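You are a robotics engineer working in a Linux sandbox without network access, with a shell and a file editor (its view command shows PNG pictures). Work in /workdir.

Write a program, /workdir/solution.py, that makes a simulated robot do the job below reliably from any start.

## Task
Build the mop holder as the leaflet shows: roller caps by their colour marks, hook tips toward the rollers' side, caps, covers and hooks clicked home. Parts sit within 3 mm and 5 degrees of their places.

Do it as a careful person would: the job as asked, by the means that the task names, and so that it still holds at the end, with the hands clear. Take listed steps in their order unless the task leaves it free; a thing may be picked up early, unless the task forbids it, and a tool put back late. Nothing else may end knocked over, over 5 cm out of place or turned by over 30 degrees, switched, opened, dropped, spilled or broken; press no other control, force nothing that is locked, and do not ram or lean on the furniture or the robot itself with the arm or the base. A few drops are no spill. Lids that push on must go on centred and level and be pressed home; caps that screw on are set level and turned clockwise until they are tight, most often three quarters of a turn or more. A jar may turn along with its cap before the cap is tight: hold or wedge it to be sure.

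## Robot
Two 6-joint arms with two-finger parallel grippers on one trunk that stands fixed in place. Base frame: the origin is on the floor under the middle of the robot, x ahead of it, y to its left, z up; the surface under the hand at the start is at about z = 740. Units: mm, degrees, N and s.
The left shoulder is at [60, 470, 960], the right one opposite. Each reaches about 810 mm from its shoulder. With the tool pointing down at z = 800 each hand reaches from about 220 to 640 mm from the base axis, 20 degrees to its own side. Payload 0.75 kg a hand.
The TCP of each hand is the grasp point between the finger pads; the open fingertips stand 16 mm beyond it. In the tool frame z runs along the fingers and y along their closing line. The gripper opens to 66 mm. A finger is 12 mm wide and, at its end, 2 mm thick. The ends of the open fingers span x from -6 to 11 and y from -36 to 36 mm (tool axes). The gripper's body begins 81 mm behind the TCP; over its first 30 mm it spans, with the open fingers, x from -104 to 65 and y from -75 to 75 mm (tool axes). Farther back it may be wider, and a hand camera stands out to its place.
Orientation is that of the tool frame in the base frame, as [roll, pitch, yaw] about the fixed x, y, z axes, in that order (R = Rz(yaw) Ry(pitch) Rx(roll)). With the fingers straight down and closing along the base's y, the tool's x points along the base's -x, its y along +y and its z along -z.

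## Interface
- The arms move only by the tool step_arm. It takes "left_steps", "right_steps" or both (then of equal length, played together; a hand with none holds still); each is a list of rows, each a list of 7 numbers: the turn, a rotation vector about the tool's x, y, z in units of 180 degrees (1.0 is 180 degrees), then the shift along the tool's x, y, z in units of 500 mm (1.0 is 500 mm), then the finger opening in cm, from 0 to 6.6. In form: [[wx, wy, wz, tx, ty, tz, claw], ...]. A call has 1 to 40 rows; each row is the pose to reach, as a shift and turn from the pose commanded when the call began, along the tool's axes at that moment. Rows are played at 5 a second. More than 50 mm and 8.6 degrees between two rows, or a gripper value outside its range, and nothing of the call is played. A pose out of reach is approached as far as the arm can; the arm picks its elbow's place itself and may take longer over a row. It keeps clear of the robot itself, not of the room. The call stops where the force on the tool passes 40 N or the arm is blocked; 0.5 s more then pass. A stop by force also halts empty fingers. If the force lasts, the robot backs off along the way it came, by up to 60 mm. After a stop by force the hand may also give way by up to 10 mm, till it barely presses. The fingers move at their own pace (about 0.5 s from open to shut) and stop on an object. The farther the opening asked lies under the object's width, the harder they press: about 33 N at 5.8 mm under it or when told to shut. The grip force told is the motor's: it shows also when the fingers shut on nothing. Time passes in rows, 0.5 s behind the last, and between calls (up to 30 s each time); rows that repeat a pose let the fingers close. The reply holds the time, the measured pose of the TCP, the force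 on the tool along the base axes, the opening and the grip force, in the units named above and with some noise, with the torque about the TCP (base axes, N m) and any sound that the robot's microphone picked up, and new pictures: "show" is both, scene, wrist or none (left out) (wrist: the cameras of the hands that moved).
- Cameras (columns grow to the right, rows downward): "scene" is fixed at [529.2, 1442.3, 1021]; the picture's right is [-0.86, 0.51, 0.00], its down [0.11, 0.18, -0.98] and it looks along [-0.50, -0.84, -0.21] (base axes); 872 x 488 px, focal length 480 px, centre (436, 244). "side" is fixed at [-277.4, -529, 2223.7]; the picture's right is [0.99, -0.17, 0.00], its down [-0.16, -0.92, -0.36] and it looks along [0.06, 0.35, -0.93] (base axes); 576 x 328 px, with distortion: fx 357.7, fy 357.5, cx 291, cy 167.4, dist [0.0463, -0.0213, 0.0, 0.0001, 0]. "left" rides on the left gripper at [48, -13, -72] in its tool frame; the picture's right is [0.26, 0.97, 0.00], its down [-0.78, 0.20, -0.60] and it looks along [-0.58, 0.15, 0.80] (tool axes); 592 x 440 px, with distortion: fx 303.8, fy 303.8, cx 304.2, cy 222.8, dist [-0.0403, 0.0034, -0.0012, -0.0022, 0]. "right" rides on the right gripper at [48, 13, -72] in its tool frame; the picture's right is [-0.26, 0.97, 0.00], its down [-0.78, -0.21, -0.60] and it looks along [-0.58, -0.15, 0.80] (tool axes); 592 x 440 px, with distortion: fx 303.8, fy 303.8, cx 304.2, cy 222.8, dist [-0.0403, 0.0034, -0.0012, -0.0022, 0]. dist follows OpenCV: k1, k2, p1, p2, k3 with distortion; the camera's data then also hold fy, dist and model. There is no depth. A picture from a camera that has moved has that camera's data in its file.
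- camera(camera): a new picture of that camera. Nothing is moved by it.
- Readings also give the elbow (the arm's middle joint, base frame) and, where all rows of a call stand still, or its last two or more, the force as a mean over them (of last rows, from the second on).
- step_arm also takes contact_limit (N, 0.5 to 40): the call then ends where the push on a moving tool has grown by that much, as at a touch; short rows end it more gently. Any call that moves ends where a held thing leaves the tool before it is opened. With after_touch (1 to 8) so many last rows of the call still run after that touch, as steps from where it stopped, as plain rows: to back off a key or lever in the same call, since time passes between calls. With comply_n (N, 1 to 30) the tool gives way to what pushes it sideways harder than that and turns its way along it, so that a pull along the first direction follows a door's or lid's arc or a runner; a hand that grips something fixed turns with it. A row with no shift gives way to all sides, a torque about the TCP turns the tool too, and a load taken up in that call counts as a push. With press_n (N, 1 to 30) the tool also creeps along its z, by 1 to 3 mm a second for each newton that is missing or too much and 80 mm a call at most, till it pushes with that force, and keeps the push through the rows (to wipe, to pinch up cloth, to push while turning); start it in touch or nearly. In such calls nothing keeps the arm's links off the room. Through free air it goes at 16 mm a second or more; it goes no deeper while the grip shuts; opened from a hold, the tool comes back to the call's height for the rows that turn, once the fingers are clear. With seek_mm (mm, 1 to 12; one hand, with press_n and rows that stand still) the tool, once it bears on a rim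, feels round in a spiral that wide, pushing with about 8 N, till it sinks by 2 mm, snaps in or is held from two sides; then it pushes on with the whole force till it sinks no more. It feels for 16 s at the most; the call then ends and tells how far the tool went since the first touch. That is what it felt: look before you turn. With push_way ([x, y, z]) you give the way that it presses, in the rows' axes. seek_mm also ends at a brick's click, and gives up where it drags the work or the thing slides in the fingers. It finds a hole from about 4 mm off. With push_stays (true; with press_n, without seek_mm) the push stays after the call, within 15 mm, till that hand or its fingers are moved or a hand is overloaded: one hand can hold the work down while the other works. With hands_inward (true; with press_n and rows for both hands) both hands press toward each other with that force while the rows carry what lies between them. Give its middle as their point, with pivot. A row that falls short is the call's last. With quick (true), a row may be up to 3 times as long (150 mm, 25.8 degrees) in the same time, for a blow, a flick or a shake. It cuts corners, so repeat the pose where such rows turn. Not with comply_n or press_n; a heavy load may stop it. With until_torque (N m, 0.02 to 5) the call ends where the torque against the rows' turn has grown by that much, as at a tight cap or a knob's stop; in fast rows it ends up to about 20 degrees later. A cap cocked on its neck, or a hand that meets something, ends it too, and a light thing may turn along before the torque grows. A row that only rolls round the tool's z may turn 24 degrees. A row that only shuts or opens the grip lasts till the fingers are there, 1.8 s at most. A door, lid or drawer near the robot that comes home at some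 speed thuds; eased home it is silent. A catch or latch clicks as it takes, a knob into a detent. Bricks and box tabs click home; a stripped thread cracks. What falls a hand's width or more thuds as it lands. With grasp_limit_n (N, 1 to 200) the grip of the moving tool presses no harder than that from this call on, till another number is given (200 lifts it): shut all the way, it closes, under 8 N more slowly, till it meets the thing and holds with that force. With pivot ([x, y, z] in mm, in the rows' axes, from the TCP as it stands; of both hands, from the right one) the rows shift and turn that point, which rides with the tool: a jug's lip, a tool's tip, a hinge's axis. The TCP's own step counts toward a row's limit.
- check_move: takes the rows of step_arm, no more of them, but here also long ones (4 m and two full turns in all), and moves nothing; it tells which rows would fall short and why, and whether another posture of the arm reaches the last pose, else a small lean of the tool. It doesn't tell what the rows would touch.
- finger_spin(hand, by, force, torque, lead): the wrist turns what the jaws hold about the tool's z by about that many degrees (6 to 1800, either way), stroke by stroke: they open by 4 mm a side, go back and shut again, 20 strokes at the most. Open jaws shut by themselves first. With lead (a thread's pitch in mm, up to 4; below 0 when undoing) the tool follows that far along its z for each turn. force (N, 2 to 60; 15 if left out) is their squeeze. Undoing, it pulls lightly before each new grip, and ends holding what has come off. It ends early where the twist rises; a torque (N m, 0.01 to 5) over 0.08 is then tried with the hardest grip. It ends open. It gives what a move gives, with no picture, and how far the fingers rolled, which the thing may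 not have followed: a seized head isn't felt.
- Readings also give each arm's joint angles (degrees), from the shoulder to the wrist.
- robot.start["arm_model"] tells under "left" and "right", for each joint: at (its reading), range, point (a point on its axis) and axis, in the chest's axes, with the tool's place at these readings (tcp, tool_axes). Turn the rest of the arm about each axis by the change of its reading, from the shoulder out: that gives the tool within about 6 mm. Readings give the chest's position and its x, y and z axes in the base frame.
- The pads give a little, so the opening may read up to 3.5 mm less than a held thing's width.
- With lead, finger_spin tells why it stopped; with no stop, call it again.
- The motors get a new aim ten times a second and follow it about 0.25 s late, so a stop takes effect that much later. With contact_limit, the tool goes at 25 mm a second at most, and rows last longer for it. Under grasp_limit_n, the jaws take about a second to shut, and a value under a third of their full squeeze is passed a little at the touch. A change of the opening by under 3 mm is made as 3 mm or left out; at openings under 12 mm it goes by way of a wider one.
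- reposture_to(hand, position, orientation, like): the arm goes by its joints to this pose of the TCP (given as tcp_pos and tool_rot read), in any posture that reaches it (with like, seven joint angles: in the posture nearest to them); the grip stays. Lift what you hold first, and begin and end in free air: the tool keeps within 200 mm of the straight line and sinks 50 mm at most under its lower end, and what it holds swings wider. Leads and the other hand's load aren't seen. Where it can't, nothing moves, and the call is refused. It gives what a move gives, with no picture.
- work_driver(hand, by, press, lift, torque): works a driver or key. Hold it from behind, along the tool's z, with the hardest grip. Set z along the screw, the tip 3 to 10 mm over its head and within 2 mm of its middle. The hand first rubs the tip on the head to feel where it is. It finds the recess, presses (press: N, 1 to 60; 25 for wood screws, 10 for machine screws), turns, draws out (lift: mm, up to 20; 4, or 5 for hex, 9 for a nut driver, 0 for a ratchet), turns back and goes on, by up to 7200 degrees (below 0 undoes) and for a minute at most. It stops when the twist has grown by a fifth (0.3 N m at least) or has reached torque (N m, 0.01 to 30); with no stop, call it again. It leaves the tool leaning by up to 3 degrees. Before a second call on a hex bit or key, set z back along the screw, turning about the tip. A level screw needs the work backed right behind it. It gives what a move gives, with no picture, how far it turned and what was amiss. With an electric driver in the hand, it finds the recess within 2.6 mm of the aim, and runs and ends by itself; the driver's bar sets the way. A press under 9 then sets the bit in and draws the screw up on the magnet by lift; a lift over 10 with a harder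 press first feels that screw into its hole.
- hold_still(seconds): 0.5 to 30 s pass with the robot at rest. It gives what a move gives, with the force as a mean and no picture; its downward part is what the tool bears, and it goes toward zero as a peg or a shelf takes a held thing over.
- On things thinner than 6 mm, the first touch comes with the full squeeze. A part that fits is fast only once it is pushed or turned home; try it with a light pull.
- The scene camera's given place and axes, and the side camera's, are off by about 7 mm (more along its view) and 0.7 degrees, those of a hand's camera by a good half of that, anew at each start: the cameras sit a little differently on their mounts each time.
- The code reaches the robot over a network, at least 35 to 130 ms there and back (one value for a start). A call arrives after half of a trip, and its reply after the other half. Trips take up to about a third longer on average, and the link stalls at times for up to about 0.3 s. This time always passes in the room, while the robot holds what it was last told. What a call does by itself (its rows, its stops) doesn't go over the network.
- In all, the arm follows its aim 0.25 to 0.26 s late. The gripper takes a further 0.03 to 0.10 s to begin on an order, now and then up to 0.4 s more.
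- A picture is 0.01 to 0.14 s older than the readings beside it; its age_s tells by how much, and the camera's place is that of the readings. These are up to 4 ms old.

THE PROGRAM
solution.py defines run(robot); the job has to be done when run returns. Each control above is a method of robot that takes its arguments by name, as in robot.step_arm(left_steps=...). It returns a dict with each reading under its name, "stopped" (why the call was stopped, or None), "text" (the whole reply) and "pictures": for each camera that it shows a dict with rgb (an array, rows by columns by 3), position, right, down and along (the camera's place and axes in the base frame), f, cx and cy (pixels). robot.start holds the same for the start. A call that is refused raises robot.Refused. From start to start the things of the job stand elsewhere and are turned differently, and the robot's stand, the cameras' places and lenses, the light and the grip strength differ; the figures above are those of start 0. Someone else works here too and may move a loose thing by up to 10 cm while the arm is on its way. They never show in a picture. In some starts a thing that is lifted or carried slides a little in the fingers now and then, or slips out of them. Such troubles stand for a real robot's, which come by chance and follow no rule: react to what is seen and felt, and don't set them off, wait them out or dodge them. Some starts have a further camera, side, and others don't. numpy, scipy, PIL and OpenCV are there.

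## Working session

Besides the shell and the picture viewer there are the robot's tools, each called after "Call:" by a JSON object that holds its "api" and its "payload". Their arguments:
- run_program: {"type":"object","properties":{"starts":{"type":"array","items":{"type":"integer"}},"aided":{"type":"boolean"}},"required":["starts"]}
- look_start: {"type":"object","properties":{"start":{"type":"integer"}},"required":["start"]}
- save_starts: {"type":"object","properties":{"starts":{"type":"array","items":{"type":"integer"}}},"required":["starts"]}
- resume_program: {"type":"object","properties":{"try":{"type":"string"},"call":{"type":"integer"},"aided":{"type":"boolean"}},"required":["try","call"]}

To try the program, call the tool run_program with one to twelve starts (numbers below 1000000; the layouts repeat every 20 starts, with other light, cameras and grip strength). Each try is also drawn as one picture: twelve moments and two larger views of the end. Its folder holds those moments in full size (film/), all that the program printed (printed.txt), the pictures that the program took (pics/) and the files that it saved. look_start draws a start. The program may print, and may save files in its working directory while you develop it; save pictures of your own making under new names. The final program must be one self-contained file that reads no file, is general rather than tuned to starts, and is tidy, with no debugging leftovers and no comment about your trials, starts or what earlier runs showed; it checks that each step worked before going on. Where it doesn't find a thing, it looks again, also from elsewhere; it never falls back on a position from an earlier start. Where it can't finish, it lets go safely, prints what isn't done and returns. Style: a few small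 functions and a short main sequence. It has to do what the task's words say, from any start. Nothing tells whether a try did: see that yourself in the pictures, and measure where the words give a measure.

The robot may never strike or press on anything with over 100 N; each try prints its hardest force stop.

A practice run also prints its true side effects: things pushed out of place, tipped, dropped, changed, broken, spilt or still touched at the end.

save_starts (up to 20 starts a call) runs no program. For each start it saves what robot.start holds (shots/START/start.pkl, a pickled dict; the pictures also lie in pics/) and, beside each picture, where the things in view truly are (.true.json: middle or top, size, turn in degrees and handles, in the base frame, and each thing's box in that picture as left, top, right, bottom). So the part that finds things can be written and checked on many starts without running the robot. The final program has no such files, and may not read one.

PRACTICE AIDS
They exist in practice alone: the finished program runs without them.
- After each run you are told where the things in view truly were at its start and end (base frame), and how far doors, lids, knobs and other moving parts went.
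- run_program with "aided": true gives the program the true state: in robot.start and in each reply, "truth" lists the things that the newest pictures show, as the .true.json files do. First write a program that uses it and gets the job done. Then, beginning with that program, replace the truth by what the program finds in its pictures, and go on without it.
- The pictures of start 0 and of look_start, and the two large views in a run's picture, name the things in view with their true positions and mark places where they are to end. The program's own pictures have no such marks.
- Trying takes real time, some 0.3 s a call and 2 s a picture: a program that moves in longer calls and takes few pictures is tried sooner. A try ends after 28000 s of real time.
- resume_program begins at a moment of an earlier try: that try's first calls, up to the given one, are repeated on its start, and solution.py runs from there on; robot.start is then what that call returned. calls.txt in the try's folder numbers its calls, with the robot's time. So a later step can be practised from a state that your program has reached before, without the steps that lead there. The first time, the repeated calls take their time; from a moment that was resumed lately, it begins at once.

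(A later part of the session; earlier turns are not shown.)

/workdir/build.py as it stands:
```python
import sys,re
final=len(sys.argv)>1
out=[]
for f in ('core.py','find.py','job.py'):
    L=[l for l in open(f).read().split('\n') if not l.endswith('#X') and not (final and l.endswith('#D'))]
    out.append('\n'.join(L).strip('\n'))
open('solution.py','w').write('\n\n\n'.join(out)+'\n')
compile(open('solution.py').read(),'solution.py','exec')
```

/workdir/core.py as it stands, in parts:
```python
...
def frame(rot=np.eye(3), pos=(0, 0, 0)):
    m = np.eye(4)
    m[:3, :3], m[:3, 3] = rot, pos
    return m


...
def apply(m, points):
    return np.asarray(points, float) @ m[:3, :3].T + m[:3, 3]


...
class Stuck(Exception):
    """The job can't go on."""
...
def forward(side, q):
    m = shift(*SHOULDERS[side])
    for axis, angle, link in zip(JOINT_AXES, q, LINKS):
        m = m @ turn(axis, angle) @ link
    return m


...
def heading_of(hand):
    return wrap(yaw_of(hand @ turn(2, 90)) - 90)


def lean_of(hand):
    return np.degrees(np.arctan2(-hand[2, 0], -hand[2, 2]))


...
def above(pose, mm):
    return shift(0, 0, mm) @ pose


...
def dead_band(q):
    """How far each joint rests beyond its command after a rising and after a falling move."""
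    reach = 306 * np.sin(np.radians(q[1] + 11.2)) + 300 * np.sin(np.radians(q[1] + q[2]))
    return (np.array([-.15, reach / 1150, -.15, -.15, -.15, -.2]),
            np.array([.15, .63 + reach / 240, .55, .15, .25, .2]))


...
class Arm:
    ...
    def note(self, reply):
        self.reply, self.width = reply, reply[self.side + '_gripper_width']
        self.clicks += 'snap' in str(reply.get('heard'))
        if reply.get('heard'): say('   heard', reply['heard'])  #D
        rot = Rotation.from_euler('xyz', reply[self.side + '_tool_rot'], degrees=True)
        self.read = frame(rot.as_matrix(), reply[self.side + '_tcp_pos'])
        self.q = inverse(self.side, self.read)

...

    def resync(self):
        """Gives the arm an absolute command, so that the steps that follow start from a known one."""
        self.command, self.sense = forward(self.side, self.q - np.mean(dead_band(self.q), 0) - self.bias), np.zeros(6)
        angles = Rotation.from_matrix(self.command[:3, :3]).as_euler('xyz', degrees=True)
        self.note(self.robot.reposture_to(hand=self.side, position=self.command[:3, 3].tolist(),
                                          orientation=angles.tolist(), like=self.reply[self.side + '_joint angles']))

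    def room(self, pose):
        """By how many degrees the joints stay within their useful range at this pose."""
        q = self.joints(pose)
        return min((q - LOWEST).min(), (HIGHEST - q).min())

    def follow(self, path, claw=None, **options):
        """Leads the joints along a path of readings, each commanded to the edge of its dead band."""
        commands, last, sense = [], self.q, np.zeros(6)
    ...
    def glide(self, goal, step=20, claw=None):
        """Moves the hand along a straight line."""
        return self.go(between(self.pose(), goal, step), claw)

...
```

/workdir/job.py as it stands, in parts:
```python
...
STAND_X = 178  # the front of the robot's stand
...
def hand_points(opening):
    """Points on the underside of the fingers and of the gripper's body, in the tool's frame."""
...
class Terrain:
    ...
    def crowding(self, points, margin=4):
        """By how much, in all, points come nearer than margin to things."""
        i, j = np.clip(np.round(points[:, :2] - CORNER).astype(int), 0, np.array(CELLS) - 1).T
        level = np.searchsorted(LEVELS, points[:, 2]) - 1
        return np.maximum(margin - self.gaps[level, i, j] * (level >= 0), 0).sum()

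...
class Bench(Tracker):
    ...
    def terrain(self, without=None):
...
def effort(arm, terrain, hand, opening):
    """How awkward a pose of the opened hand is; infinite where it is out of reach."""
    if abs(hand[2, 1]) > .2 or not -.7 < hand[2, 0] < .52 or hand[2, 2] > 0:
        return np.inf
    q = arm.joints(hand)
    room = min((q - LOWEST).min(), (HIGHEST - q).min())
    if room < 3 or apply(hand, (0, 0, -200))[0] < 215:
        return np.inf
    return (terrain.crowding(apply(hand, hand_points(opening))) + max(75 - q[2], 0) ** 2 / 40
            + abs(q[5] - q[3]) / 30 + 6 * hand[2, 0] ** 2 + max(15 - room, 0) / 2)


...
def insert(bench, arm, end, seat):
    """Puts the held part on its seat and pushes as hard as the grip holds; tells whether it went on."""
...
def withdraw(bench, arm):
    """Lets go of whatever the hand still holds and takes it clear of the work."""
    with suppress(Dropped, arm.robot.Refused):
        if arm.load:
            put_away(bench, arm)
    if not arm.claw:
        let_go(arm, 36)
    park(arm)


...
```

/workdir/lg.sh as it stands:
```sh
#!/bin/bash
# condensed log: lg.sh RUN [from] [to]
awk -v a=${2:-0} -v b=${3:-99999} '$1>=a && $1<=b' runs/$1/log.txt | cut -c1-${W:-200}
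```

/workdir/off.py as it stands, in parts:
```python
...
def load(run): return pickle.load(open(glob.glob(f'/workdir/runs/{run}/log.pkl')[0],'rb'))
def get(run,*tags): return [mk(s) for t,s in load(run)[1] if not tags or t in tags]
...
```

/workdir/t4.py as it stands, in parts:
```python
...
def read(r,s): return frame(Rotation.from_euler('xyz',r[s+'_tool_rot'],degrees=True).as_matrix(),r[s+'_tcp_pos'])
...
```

Call:
{"api": "run_program", "payload": {"starts": [2011,2004,2009,2006], "aided": true}}

```text
start 2011: the program ran to its end; ended at 1680 s after 1239 calls; force stops 4, the hardest at 43 N; side effects: none; picture: runs/050_start2011/film.png
truly, at the start (base frame, mm): mop holder plate middle [435.0, -35.0, 763.0], turned -84.0 degrees; rubber roller middle [302.0, 397.0, 756.0], turned -26.0 degrees; rubber roller middle [313.0, 335.0, 756.0], turned 92.0 degrees; rubber roller middle [344.0, 273.0, 756.0], turned 117.0 degrees; rubber roller middle [404.0, 388.0, 756.0], turned -24.0 degrees; rubber roller middle [373.0, 337.0, 756.0], turned 92.0 degrees; rubber roller middle [405.0, 284.0, 756.0], turned -175.0 degrees; spirit level middle [384.0, -309.0, 751.0], turned -20.0 degrees; red roller cap middle [512.0, 391.0, 752.0], turned 92.0 degrees; red roller cap middle [452.0, 389.0, 752.0], turned 92.0 degrees; blue roller cap middle [497.0, 243.0, 748.0], turned -38.0 degrees; blue roller cap middle [455.0, 289.0, 752.0], turned 92.0 degrees; green roller cap middle [513.0, 341.0, 752.0], turned 92.0 degrees; green roller cap middle [453.0, 339.0, 752.0], turned 92.0 degrees; cloth hook middle [296.0, -335.0, 766.0], turned -84.0 degrees; cloth hook middle [296.0, -415.0, 766.0], turned -100.0 degrees
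truly, at the end (base frame, mm): mop holder plate middle [372.0, -8.0, 763.0], turned -91.0 degrees; rubber roller middle [383.0, -148.0, 764.0], turned 49.0 degrees; rubber roller middle [383.0, -98.0, 764.0], turned 32.0 degrees; rubber roller middle [384.0, 17.0, 764.0], turned 162.0 degrees; rubber roller middle [384.0, -33.0, 764.0], turned 20.0 degrees; rubber roller middle [386.0, 132.0, 764.0], turned 77.0 degrees; rubber roller middle [386.0, 82.0, 764.0], turned 155.0 degrees; red roller cap middle [385.0, 82.0, 784.0], turned 46.0 degrees; red roller cap middle [386.0, 132.0, 784.0], turned 61.0 degrees; blue roller cap middle [384.0, -33.0, 784.0], turned 171.0 degrees; blue roller cap middle [384.0, 17.0, 784.0], turned 76.0 degrees; green roller cap middle [383.0, -98.0, 784.0], turned 121.0 degrees; green roller cap middle [382.0, -148.0, 784.0], turned 16.0 degrees; cloth hook middle [348.0, 165.0, 774.0], turned -91.0 degrees; cloth hook middle [346.0, 50.0, 774.0], turned -91.0 degrees; cloth hook middle [343.0, -180.0, 774.0], turned -92.0 degrees

start 2004: the program ran to its end; ended at 1596 s after 1221 calls; force stops 3, the hardest at 44 N; side effects: none; picture: runs/050_start2004/film.png
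truly, at the start (base frame, mm): mop holder plate middle [553.0, -15.0, 763.0], turned 89.0 degrees; rubber roller middle [362.0, 371.0, 756.0], turned 172.0 degrees; rubber roller middle [380.0, 322.0, 756.0], turned 95.0 degrees; rubber roller middle [385.0, 272.0, 756.0], turned 95.0 degrees; rubber roller middle [436.0, 377.0, 756.0], turned 95.0 degrees; rubber roller middle [452.0, 328.0, 756.0], turned 57.0 degrees; rubber roller middle [445.0, 278.0, 756.0], turned 95.0 degrees; spirit level middle [376.0, -481.0, 747.0], turned -19.0 degrees; red roller cap middle [575.0, 390.0, 752.0], turned 95.0 degrees; red roller cap middle [515.0, 384.0, 752.0], turned 95.0 degrees; blue roller cap middle [626.0, 325.0, 752.0], turned -54.0 degrees; blue roller cap middle [524.0, 285.0, 752.0], turned 95.0 degrees; green roller cap middle [580.0, 340.0, 752.0], turned 95.0 degrees; green roller cap middle [542.0, 334.0, 752.0], turned 162.0 degrees; cloth hook middle [396.0, -335.0, 766.0], turned -84.0 degrees; cloth hook middle [396.0, -415.0, 766.0], turned -100.0 degrees
truly, at the end (base frame, mm): mop holder plate middle [426.0, -18.0, 763.0], turned 92.0 degrees; rubber roller middle [409.0, 121.0, 764.0], turned 144.0 degrees; rubber roller middle [410.0, 71.0, 764.0], turned 38.0 degrees; rubber roller middle [413.0, 7.0, 764.0], turned 8.0 degrees; rubber roller middle [415.0, -44.0, 764.0], turned -52.0 degrees; rubber roller middle [418.0, -109.0, 764.0], turned 1.0 degrees; rubber roller middle [420.0, -159.0, 764.0], turned 39.0 degrees; spirit level middle [400.0, 38.0, 759.0], turned -87.0 degrees; red roller cap middle [420.0, -159.0, 784.0], turned 8.0 degrees; red roller cap middle [418.0, -109.0, 784.0], turned 38.0 degrees; blue roller cap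 middle [415.0, -44.0, 784.0], turned -112.0 degrees; blue roller cap middle [413.0, 6.0, 784.0], turned 67.0 degrees; green roller cap middle [408.0, 121.0, 784.0], turned 67.0 degrees; green roller cap middle [410.0, 71.0, 784.0], turned 134.0 degrees; cloth hook middle [455.0, -75.0, 774.0], turned 93.0 degrees; cloth hook middle [460.0, -190.0, 774.0], turned 92.0 degrees

start 2009: the program ran to its end; ended at 1680 s after 1246 calls; force stops 3, the hardest at 44 N; side effects: none; picture: runs/050_start2009/film.png
truly, at the start (base frame, mm): mop holder plate middle [533.0, -82.0, 763.0], turned -97.0 degrees; rubber roller middle [326.0, 337.0, 756.0], turned 91.0 degrees; rubber roller middle [326.0, 287.0, 756.0], turned 91.0 degrees; rubber roller middle [327.0, 237.0, 756.0], turned 91.0 degrees; rubber roller middle [394.0, 330.0, 756.0], turned -169.0 degrees; rubber roller middle [388.0, 269.0, 756.0], turned -18.0 degrees; rubber roller middle [361.0, 174.0, 752.0], turned -14.0 degrees; spirit level middle [529.0, -464.0, 751.0], turned 63.0 degrees; red roller cap middle [526.0, 339.0, 752.0], turned 91.0 degrees; red roller cap middle [466.0, 338.0, 752.0], turned 91.0 degrees; blue roller cap middle [569.0, 255.0, 752.0], turned 135.0 degrees; blue roller cap middle [494.0, 185.0, 748.0], turned 54.0 degrees; green roller cap middle [526.0, 289.0, 752.0], turned 91.0 degrees; green roller cap middle [466.0, 288.0, 752.0], turned 91.0 degrees; cloth hook middle [369.0, -389.0, 755.0], turned 39.0 degrees; cloth hook middle [352.0, -535.0, 751.0], turned -168.0 degrees
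truly, at the end (base frame, mm): mop holder plate middle [383.0, -66.0, 763.0], turned -89.0 degrees; rubber roller middle [400.0, -206.0, 764.0], turned 16.0 degrees; rubber roller middle [398.0, -156.0, 764.0], turned 78.0 degrees; rubber roller middle [396.0, -90.0, 764.0], turned -44.0 degrees; rubber roller middle [392.0, 74.0, 764.0], turned 163.0 degrees; rubber roller middle [393.0, 25.0, 764.0], turned -31.0 degrees; rubber roller middle [395.0, -41.0, 764.0], turned 18.0 degrees; spirit level middle [409.0, -123.0, 759.0], turned 91.0 degrees; red roller cap middle [393.0, 24.0, 784.0], turned 61.0 degrees; red roller cap middle [392.0, 74.0, 784.0], turned 61.0 degrees; blue roller cap middle [396.0, -91.0, 784.0], turned 76.0 degrees; blue roller cap middle [395.0, -41.0, 784.0], turned 71.0 degrees; green roller cap middle [398.0, -155.0, 784.0], turned 32.0 degrees; green roller cap middle [399.0, -205.0, 784.0], turned 17.0 degrees; cloth hook middle [352.0, 106.0, 774.0], turned -89.0 degrees; cloth hook middle [361.0, -239.0, 774.0], turned -90.0 degrees

start 2006: the program ran to its end; ended at 931 s after 740 calls; force stops 0; side effects: none; picture: runs/050_start2006/film.png
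truly, at the start (base frame, mm): mop holder plate middle [441.0, 31.0, 763.0], turned 91.0 degrees; rubber roller middle [307.0, 440.0, 756.0], turned 84.0 degrees; rubber roller middle [302.0, 390.0, 756.0], turned 84.0 degrees; rubber roller middle [297.0, 340.0, 756.0], turned 84.0 degrees; rubber roller middle [367.0, 434.0, 756.0], turned 84.0 degrees; rubber roller middle [362.0, 384.0, 756.0], turned 84.0 degrees; rubber roller middle [357.0, 334.0, 756.0], turned 84.0 degrees; spirit level middle [482.0, -291.0, 751.0], turned 18.0 degrees; red roller cap middle [463.0, 428.0, 752.0], turned -18.0 degrees; red roller cap middle [411.0, 422.0, 752.0], turned -91.0 degrees; blue roller cap middle [496.0, 321.0, 752.0], turned 84.0 degrees; blue roller cap middle [437.0, 327.0, 752.0], turned 84.0 degrees; green roller cap middle [543.0, 372.0, 752.0], turned -76.0 degrees; green roller cap middle [441.0, 376.0, 752.0], turned 84.0 degrees; cloth hook middle [310.0, -261.0, 755.0], turned 178.0 degrees; cloth hook middle [304.0, -342.0, 755.0], turned 167.0 degrees
truly, at the end (base frame, mm): mop holder plate middle [357.0, 36.0, 763.0], turned 84.0 degrees; rubber roller middle [354.0, 127.0, 764.0], turned 19.0 degrees; rubber roller middle [348.0, 62.0, 764.0], turned 34.0 degrees; rubber roller middle [359.0, 176.0, 764.0], turned 19.0 degrees; rubber roller middle [343.0, 12.0, 764.0], turned 94.0 degrees; rubber roller middle [336.0, -53.0, 764.0], turned 138.0 degrees; rubber roller middle [331.0, -103.0, 764.0], turned 154.0 degrees; red roller cap middle [336.0, -53.0, 784.0], turned -114.0 degrees; red roller cap middle [331.0, -102.0, 784.0], turned -81.0 degrees; blue roller cap middle [347.0, 62.0, 784.0], turned 34.0 degrees; blue roller cap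 middle [342.0, 12.0, 784.0], turned 49.0 degrees; green roller cap middle [354.0, 126.0, 784.0], turned -112.0 degrees; green roller cap middle [359.0, 176.0, 784.0], turned 49.0 degrees; cloth hook middle [311.0, -261.0, 755.0], turned 179.0 degrees; cloth hook middle [304.0, -342.0, 755.0], turned 167.0 degrees; cloth hook middle [366.0, -139.0, 774.0], turned 84.0 degrees
Not done, as it found no way there; nothing moved: hook, hook, cover, cover
```

```bash
cd /workdir && cp bak/solution_final_046.py solution.py; for d in runs/050*; do echo $d; cat $d/printed.txt; grep -h "LABEL\|TAKE OFF\|BLOCKED\|MISSED\|DROPPED\|SIGHT\|STOPPED\|TWIST\|not there\|no move\|PRESS HOME\|RESULT hook" $d/log.txt | cut -c1-44 | awk '{k=$2 $3; if(k!=p) printf "%s; ", $0; p=k}' | tr -s ' ' | cut -c1-1500; echo; done
```

```text
runs/050_start2004
 616 LABEL wrong 270 cost 6.2; 651 PRESS HOME right 26.6 lean 0.0; 654 STOPPED right stopped in row 5 (right h; 660 TAKE OFF 31.0; 736 PRESS HOME right 0.8 lean 0.0; 744 RESULT hook ok; 744 LABEL wrong 0 cost 9.1; 746 not there; 783 PRESS HOME right 2.0 lean 18.0; 793 RESULT hook ok; 814 LABEL wrong 90 cost 9.8; 864 PRESS HOME left 27.7 lean 27.0; 869 STOPPED left stopped in row 4 (left han; 875 TAKE OFF 33.2; 938 RESULT hook ok; 986 LABEL wrong 180 cost 3.1; 1037 PRESS HOME left 0.7 lean 0.0; 1043 STOPPED left stopped in row 2 (left han; 1049 TAKE OFF 30.2; 1105 RESULT hook ok; 1150 PRESS HOME right -0.7 lean 0.0; 

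runs/050_start2006
Not done, as it found no way there; nothing moved: hook, hook, cover, cover
 557 LABEL wrong 0 cost 8.5; 601 PRESS HOME right 1.3 lean 0.0; 608 RESULT hook ok; 608 LABEL wrong 90 cost 14.6; 648 PRESS HOME right 17.6 lean 18.0; 654 TAKE OFF 28.7; 718 RESULT hook ok; 723 STOPPED right None [ 313.8 -268. 769.; 724 MISSED; 735 STOPPED right None [ 313.2 -269.8 769.; 

runs/050_start2009
 687 LABEL wrong 270 cost 6.8; 724 PRESS HOME left 26.5 lean 0.0; 728 STOPPED left stopped in row 3 (left han; 734 TAKE OFF 29.6; 798 RESULT hook ok; 819 LABEL wrong 0 cost 5.4; 869 PRESS HOME right 1.7 lean 12.0; 876 RESULT hook ok; 897 LABEL wrong 90 cost 11.5; 934 PRESS HOME right 28.3 lean 0.0; 938 STOPPED right stopped in row 4 (right h; 944 TAKE OFF 29.9; 1000 RESULT hook ok; 1044 LABEL wrong 180 cost 6.2; 1093 PRESS HOME right 1.0 lean 0.0; 1098 STOPPED right stopped in row 4 (right h; 1104 TAKE OFF 31.3; 1159 RESULT hook ok; 

runs/050_start2011
 515 PRESS HOME right 1.1 lean 9.0; 520 STOPPED right stopped in row 4 (right h; 538 PRESS HOME right -0.1 lean 9.0; 661 LABEL wrong 180 cost 3.7; 706 PRESS HOME left -0.2 lean 0.0; 711 STOPPED left stopped in row 5 (left han; 717 TAKE OFF 29.7; 777 RESULT hook ok; 777 LABEL wrong 270 cost 20.2; 821 PRESS HOME left 26.8 lean 0.0; 825 STOPPED left stopped in row 4 (left han; 831 TAKE OFF 28.4; 888 RESULT hook ok; 934 LABEL wrong 0 cost 5.3; 984 PRESS HOME right 1.1 lean 0.0; 992 RESULT hook ok; 992 no move for hook; 1034 LABEL wrong 90 cost 5.9; 1076 PRESS HOME right 26.9 lean 0.0; 1079 STOPPED right stopped in row 5 (right h; 1085 TAKE OFF 30.1; 1141 RESULT hook ok; 
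```

```bash
cd /workdir && W=230 ./lg.sh 050_start2006 718 740; python3 - <<'E'
import sys; sys.path.insert(0,'/workdir')
from off import *
L=load('050_start2006')[0]
for k in list(range(720,726))+list(range(731,len(L))):
    n,kw,r=L[k]
    print(k+1,n,len(kw.get('right_steps',kw.get('left_steps',[]))),r.get('right_tcp_pos'),r.get('right_joint angles'), [l for l in r['text'].split('\n') if 'reach' in l or 'short' in l][:1])
E
grep -l "STOPPED .* None" runs/0[234]*/log.txt | tr '\n' ' '
```

```text
 718    plate 311 0.86 [357.5  29.8  83.7] [-1.1 -1.3 -0.2]
 718    RESULT hook ok
 718 hook [ 57.5 -28. ] right cost 56.4 from [ 328.9 -267.8  754.7] to [274.    7.  744.4]  lean -22.0 42.0 yaw -179.3 90.0
 720    sees ho_(318,-267)66/98 st(199,-200)0/0?
 723 STOPPED right None [ 313.8 -268.   769.9]
 724    pick [-5.4 -1.2 18.8] 
 724    MISSED
 728    sees ho_(318,-267)79/98 ho_(310,-349)99/59? st(198,-201)0/0?
 728 hook [ 57.5 -28. ] right cost 87.7 from [ 326.7 -267.8  754. ] to [274.    7.  744.4]  lean -22.0 42.0 yaw -179.7 90.0
 730    sees ho_(318,-268)69/96 st(199,-202)0/0?
 735 STOPPED right None [ 313.2 -269.8  769.7]
721 step_arm 7 [303.9, -255.1, 797.1] [51.4, 11.6, 0.0, 138.6, -50.6, 21.4, -86.3] []
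722 step_arm 1 [304.1, -256.9, 796.6] [51.3, 11.7, 0.0, 138.7, -51.0, 21.7, -86.3] []
723 step_arm 6 [306.9, -258.1, 784.5] [50.6, 14.3, 0.0, 138.5, -55.4, 20.0, -81.9] ["right hand out of reach, approached as far as the arm can: row 3 (row 3: the arm would meet the robot's body; short by 3.0 mm and 0.0 degrees)"]
724 reposture_to 0 [307.4, -258.4, 784.5] [50.5, 14.3, 0.0, 138.4, -55.3, 20.0, -82.1] []
725 step_arm 2 [307.4, -258.4, 784.5] [50.5, 14.3, 0.0, 138.5, -55.3, 20.0, -82.1] []
726 step_arm 7 [298.4, -260.9, 832.1] [51.6, 4.0, 0.0, 138.5, -37.7, 27.9, -99.9] []
732 step_arm 1 [304.1, -260.0, 794.7] [51.2, 12.1, 0.0, 138.3, -49.5, 22.6, -86.1] []
733 step_arm 1 [305.2, -259.4, 795.2] [51.2, 12.2, 0.0, 138.3, -50.3, 22.6, -85.2] []
734 step_arm 1 [304.6, -257.5, 794.4] [51.2, 12.2, 0.0, 138.3, -50.4, 21.9, -85.5] []
735 step_arm 5 [306.4, -259.6, 784.3] [50.7, 14.4, 0.0, 138.3, -54.2, 20.8, -82.1] ["right hand out of reach, approached as far as the arm can: row 3 (row 3: the arm would meet the robot's body; short by 8.0 mm and 0.0 degrees)"]
736 step_arm 1 [306.7, -259.3, 784.4] [50.7, 14.4, 0.0, 138.2, -54.2, 20.8, -82.1] []
737 step_arm 3 [306.6, -259.9, 819.3] [50.6, 7.6, 0.0, 137.0, -39.5, 26.8, -97.8] []
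738 step_arm 40 [335.2, -373.7, 898.0] [22.9, -4.4, 0.0, 128.1, -6.5, 55.1, 2.8] []
739 step_arm 8 [338.8, -393.3, 916.4] [14.7, -6.4, 0.0, 126.2, 1.2, 59.4, 11.3] []
runs/030_start135/log.txt runs/031_start213/log.txt runs/032_start313/log.txt runs/049_start2004/log.txt runs/049_start2006/log.txt 
```

```bash
cd /workdir && cat > /tmp/body.py <<'E'
import sys; sys.path.insert(0,'/workdir')
from off import *
import os
P=np.array([(x,y,z) for x in (-104,65) for y in (-75,75) for z in (-81,-111)],float)
def pose(r,s): return frame(Rotation.from_euler('xyz',r[s+'_tool_rot'],degrees=True).as_matrix(),r[s+'_tcp_pos'])
good=[]
for d in sorted(glob.glob('/workdir/runs/0[345]*_start*')):
    if not os.path.exists(d+'/log.pkl'): continue
    L=load(os.path.basename(d))[0]; best=(999,)
    for k,(n,kw,r) in enumerate(L):
        if n!='step_arm': continue
        s='left' if 'left_steps' in kw else 'right'
        if r[s+'_tcp_pos'][0]>345: continue
        m=pose(r,s); c=apply(m,P); i=c[:,0].argmin(); mid=apply(m,(-104,0,-96))
        row=(round(c[i,0]),np.round(c[i,1:]).tolist(),P[i].tolist(),np.round(mid).tolist(),round(heading_of(m)),round(lean_of(m)),os.path.basename(d),k)
        if "robot's body" in r['text']: print('BAD',row)
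        elif row[0]<best[0] and c[i,2]<880: best=row
    good.append(best)
for g in sorted(good)[:14]: print(g)
E
python3 /tmp/body.py
```

```text
BAD (180, [-395.0, 836.0], [-104.0, 75.0, -111.0], [195.0, -321.0, 825.0], 174, -30, '031_start213', 765)
BAD (181, [-393.0, 837.0], [-104.0, 75.0, -111.0], [197.0, -319.0, 826.0], 174, -29, '032_start313', 748)
BAD (164, [-192.0, 847.0], [-104.0, -75.0, -111.0], [174.0, -267.0, 834.0], -176, -22, '050_start2006', 722)
BAD (165, [-191.0, 847.0], [-104.0, -75.0, -111.0], [174.0, -265.0, 834.0], -177, -22, '050_start2006', 734)
(149, [275.0, 869.0], [-104.0, -75.0, -111.0], [173.0, 203.0, 859.0], -167, -31, '049_start2011', 1079)
(160, [-190.0, 860.0], [-104.0, -75.0, -111.0], [171.0, -264.0, 846.0], -176, -23, '050_start2006', 720)
(164, [-541.0, 866.0], [-104.0, -75.0, -111.0], [235.0, -566.0, 854.0], -115, -29, '032_start300', 755)
(165, [-14.0, 877.0], [65.0, -75.0, -111.0], [291.0, -137.0, 820.0], -80, -27, '049_start2006', 1229)
(169, [-373.0, 860.0], [-104.0, 75.0, -111.0], [195.0, -302.0, 852.0], 165, -30, '032_start313', 745)
(170, [-370.0, 858.0], [-104.0, 75.0, -111.0], [197.0, -299.0, 851.0], 165, -31, '031_start213', 762)
(170, [-184.0, 848.0], [-104.0, 75.0, -111.0], [229.0, -138.0, 833.0], 134, -32, '037_start1134', 692)
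(170, [46.0, 850.0], [65.0, -75.0, -111.0], [305.0, -80.0, 866.0], -67, 9, '037_start1046', 747)
(171, [43.0, 854.0], [65.0, -75.0, -111.0], [310.0, -79.0, 871.0], -65, 9, '033_start486', 697)
(171, [46.0, 856.0], [65.0, -75.0, -111.0], [306.0, -81.0, 872.0], -67, 8, '031_start206', 666)
(173, [15.0, 879.0], [65.0, 75.0, -111.0], [355.0, 22.0, 916.0], 27, 18, '030_start135', 985)
(175, [22.0, 874.0], [65.0, -75.0, -111.0], [324.0, -88.0, 878.0], -60, 6, '032_start311', 538)
(177, [-508.0, 850.0], [65.0, 75.0, -111.0], [307.0, -404.0, 932.0], 65, 34, '033_start420', 724)
(177, [-34.0, 878.0], [65.0, -75.0, -111.0], [342.0, -21.0, 961.0], -21, 33, '036_start934', 695)
```

```bash
cd /workdir && python3 - <<'E'
s=open('core.py').read()
old=s[s.index('    def resync(self):'):s.index('    def room(self')]
new='''    def resync(self):
        """Gives the arm an absolute command for later steps to start from; at the edge of its reach it draws back."""
        for _ in range(4):
            self.command = forward(self.side, self.q - np.mean(dead_band(self.q), 0) - self.bias)
            self.sense, angles = np.zeros(6), Rotation.from_matrix(self.command[:3, :3]).as_euler('xyz', degrees=True)
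            with suppress(self.robot.Refused):
                return self.note(self.robot.reposture_to(
                    hand=self.side, position=self.command[:3, 3].tolist(), orientation=angles.tolist(),
                    like=self.reply[self.side + '_joint angles']))
            say('   REFUSED')  #D
            self.note(self.robot.step_arm(**{self.side + '_steps': [[0, 0, 0, 0, 0, -12 / 500, self.claw / 10]]}))
        raise Stuck('an arm could not be brought back within its reach')

'''
s=s.replace(old,new); open('core.py','w').write(s)
s=open('job.py').read()
old='''    return (terrain.crowding(apply(hand, hand_points(opening))) + max(75 - q[2], 0) ** 2 / 40
            + abs(q[5] - q[3]) / 30 + 6 * hand[2, 0] ** 2 + max(15 - room, 0) / 2)
'''
new='''    cramped = max(15 - room, 0) / 2 + 3 * max(STAND_X + 35 - apply(hand, (-104, 0, -96))[0], 0)
    return (terrain.crowding(apply(hand, hand_points(opening))) + cramped + max(75 - q[2], 0) ** 2 / 40
            + abs(q[5] - q[3]) / 30 + 6 * hand[2, 0] ** 2)
'''
assert old in s
s=s.replace(old,new)
s=s.replace('''    with suppress(Dropped, arm.robot.Refused):
        if arm.load:''','''    with suppress(Dropped, Stuck, arm.robot.Refused):
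        if arm.load:''')
open('job.py','w').write(s)
E
python3 build.py && cat >> solution.py <<'E'


def run(robot):
    robot = Rec(robot)
    a = object.__new__(Arm)
    a.robot, a.side, a.claw, a.clicks, a.errors, a.bias, a.load = robot, 'right', 29., 0, np.zeros(19), np.zeros(6), None
    a.note(robot.start)
    print(a.reply['right_tcp_pos'])
    for bias in (np.array([0, -1., 0, 0, 0, 0]), np.zeros(6)):
        a.bias = bias
        a.resync()
        print(robot.n, a.reply['right_tcp_pos'], [c[0] for c in robot.log])
    a.glide(above(a.pose(), 30))
    print(a.reply['right_tcp_pos'])
E
```

```text
(no output)
```

Call:
{"api": "resume_program", "payload": {"try": "050_start2006", "call": 735}}

```text
start 2006: the program ran to its end; ended at 922 s after 5 calls; force stops 0; side effects: none; picture: runs/051_start2006/film.png
truly, at the start (base frame, mm): mop holder plate middle [441.0, 31.0, 763.0], turned 91.0 degrees; rubber roller middle [307.0, 440.0, 756.0], turned 84.0 degrees; rubber roller middle [302.0, 390.0, 756.0], turned 84.0 degrees; rubber roller middle [297.0, 340.0, 756.0], turned 84.0 degrees; rubber roller middle [367.0, 434.0, 756.0], turned 84.0 degrees; rubber roller middle [362.0, 384.0, 756.0], turned 84.0 degrees; rubber roller middle [357.0, 334.0, 756.0], turned 84.0 degrees; spirit level middle [482.0, -291.0, 751.0], turned 18.0 degrees; red roller cap middle [463.0, 428.0, 752.0], turned -18.0 degrees; red roller cap middle [411.0, 422.0, 752.0], turned -91.0 degrees; blue roller cap middle [496.0, 321.0, 752.0], turned 84.0 degrees; blue roller cap middle [437.0, 327.0, 752.0], turned 84.0 degrees; green roller cap middle [543.0, 372.0, 752.0], turned -76.0 degrees; green roller cap middle [441.0, 376.0,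 752.0], turned 84.0 degrees; cloth hook middle [310.0, -261.0, 755.0], turned 178.0 degrees; cloth hook middle [304.0, -342.0, 755.0], turned 167.0 degrees
truly, at the end (base frame, mm): mop holder plate middle [357.0, 36.0, 763.0], turned 84.0 degrees; rubber roller middle [354.0, 127.0, 764.0], turned 19.0 degrees; rubber roller middle [348.0, 62.0, 764.0], turned 34.0 degrees; rubber roller middle [359.0, 176.0, 764.0], turned 19.0 degrees; rubber roller middle [343.0, 12.0, 764.0], turned 94.0 degrees; rubber roller middle [336.0, -53.0, 764.0], turned 138.0 degrees; rubber roller middle [331.0, -103.0, 764.0], turned 154.0 degrees; red roller cap middle [336.0, -53.0, 784.0], turned -114.0 degrees; red roller cap middle [331.0, -102.0, 784.0], turned -81.0 degrees; blue roller cap middle [347.0, 62.0, 784.0], turned 34.0 degrees; blue roller cap middle [342.0, 12.0, 784.0], turned 49.0 degrees; green roller cap middle [354.0, 126.0, 784.0], turned -112.0 degrees; green roller cap middle [359.0, 176.0, 784.0], turned 49.0 degrees; cloth hook middle [311.0, -261.0, 755.0], turned 179.0 degrees; cloth hook middle [304.0, -342.0, 755.0], turned 167.0 degrees; cloth hook middle [366.0, -139.0, 774.0], turned 84.0 degrees
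[306.4, -259.7, 784.6]
2 [303.2, -260.0, 787.4] ['step_arm', 'reposture_to']
3 [302.7, -260.2, 787.1] ['step_arm', 'reposture_to', 'reposture_to']
[301.9, -260.9, 816.2]
```

```bash
cd /workdir && cp bak/solution_final_046.py solution.py; cat runs/051*/log.txt
```

```text
   0    REFUSED
```

```bash
cd /workdir && python3 build.py final && python3 /tmp/lint.py; grep -n "#D\|say(\|note(view\|dbg\|truth\|open(" solution.py; for f in core find job; do cp $f.py bak/${f}_052.py; done; cp solution.py bak/solution_final_052.py; python3 -c "import solution"
```

```text
1514 lines
```

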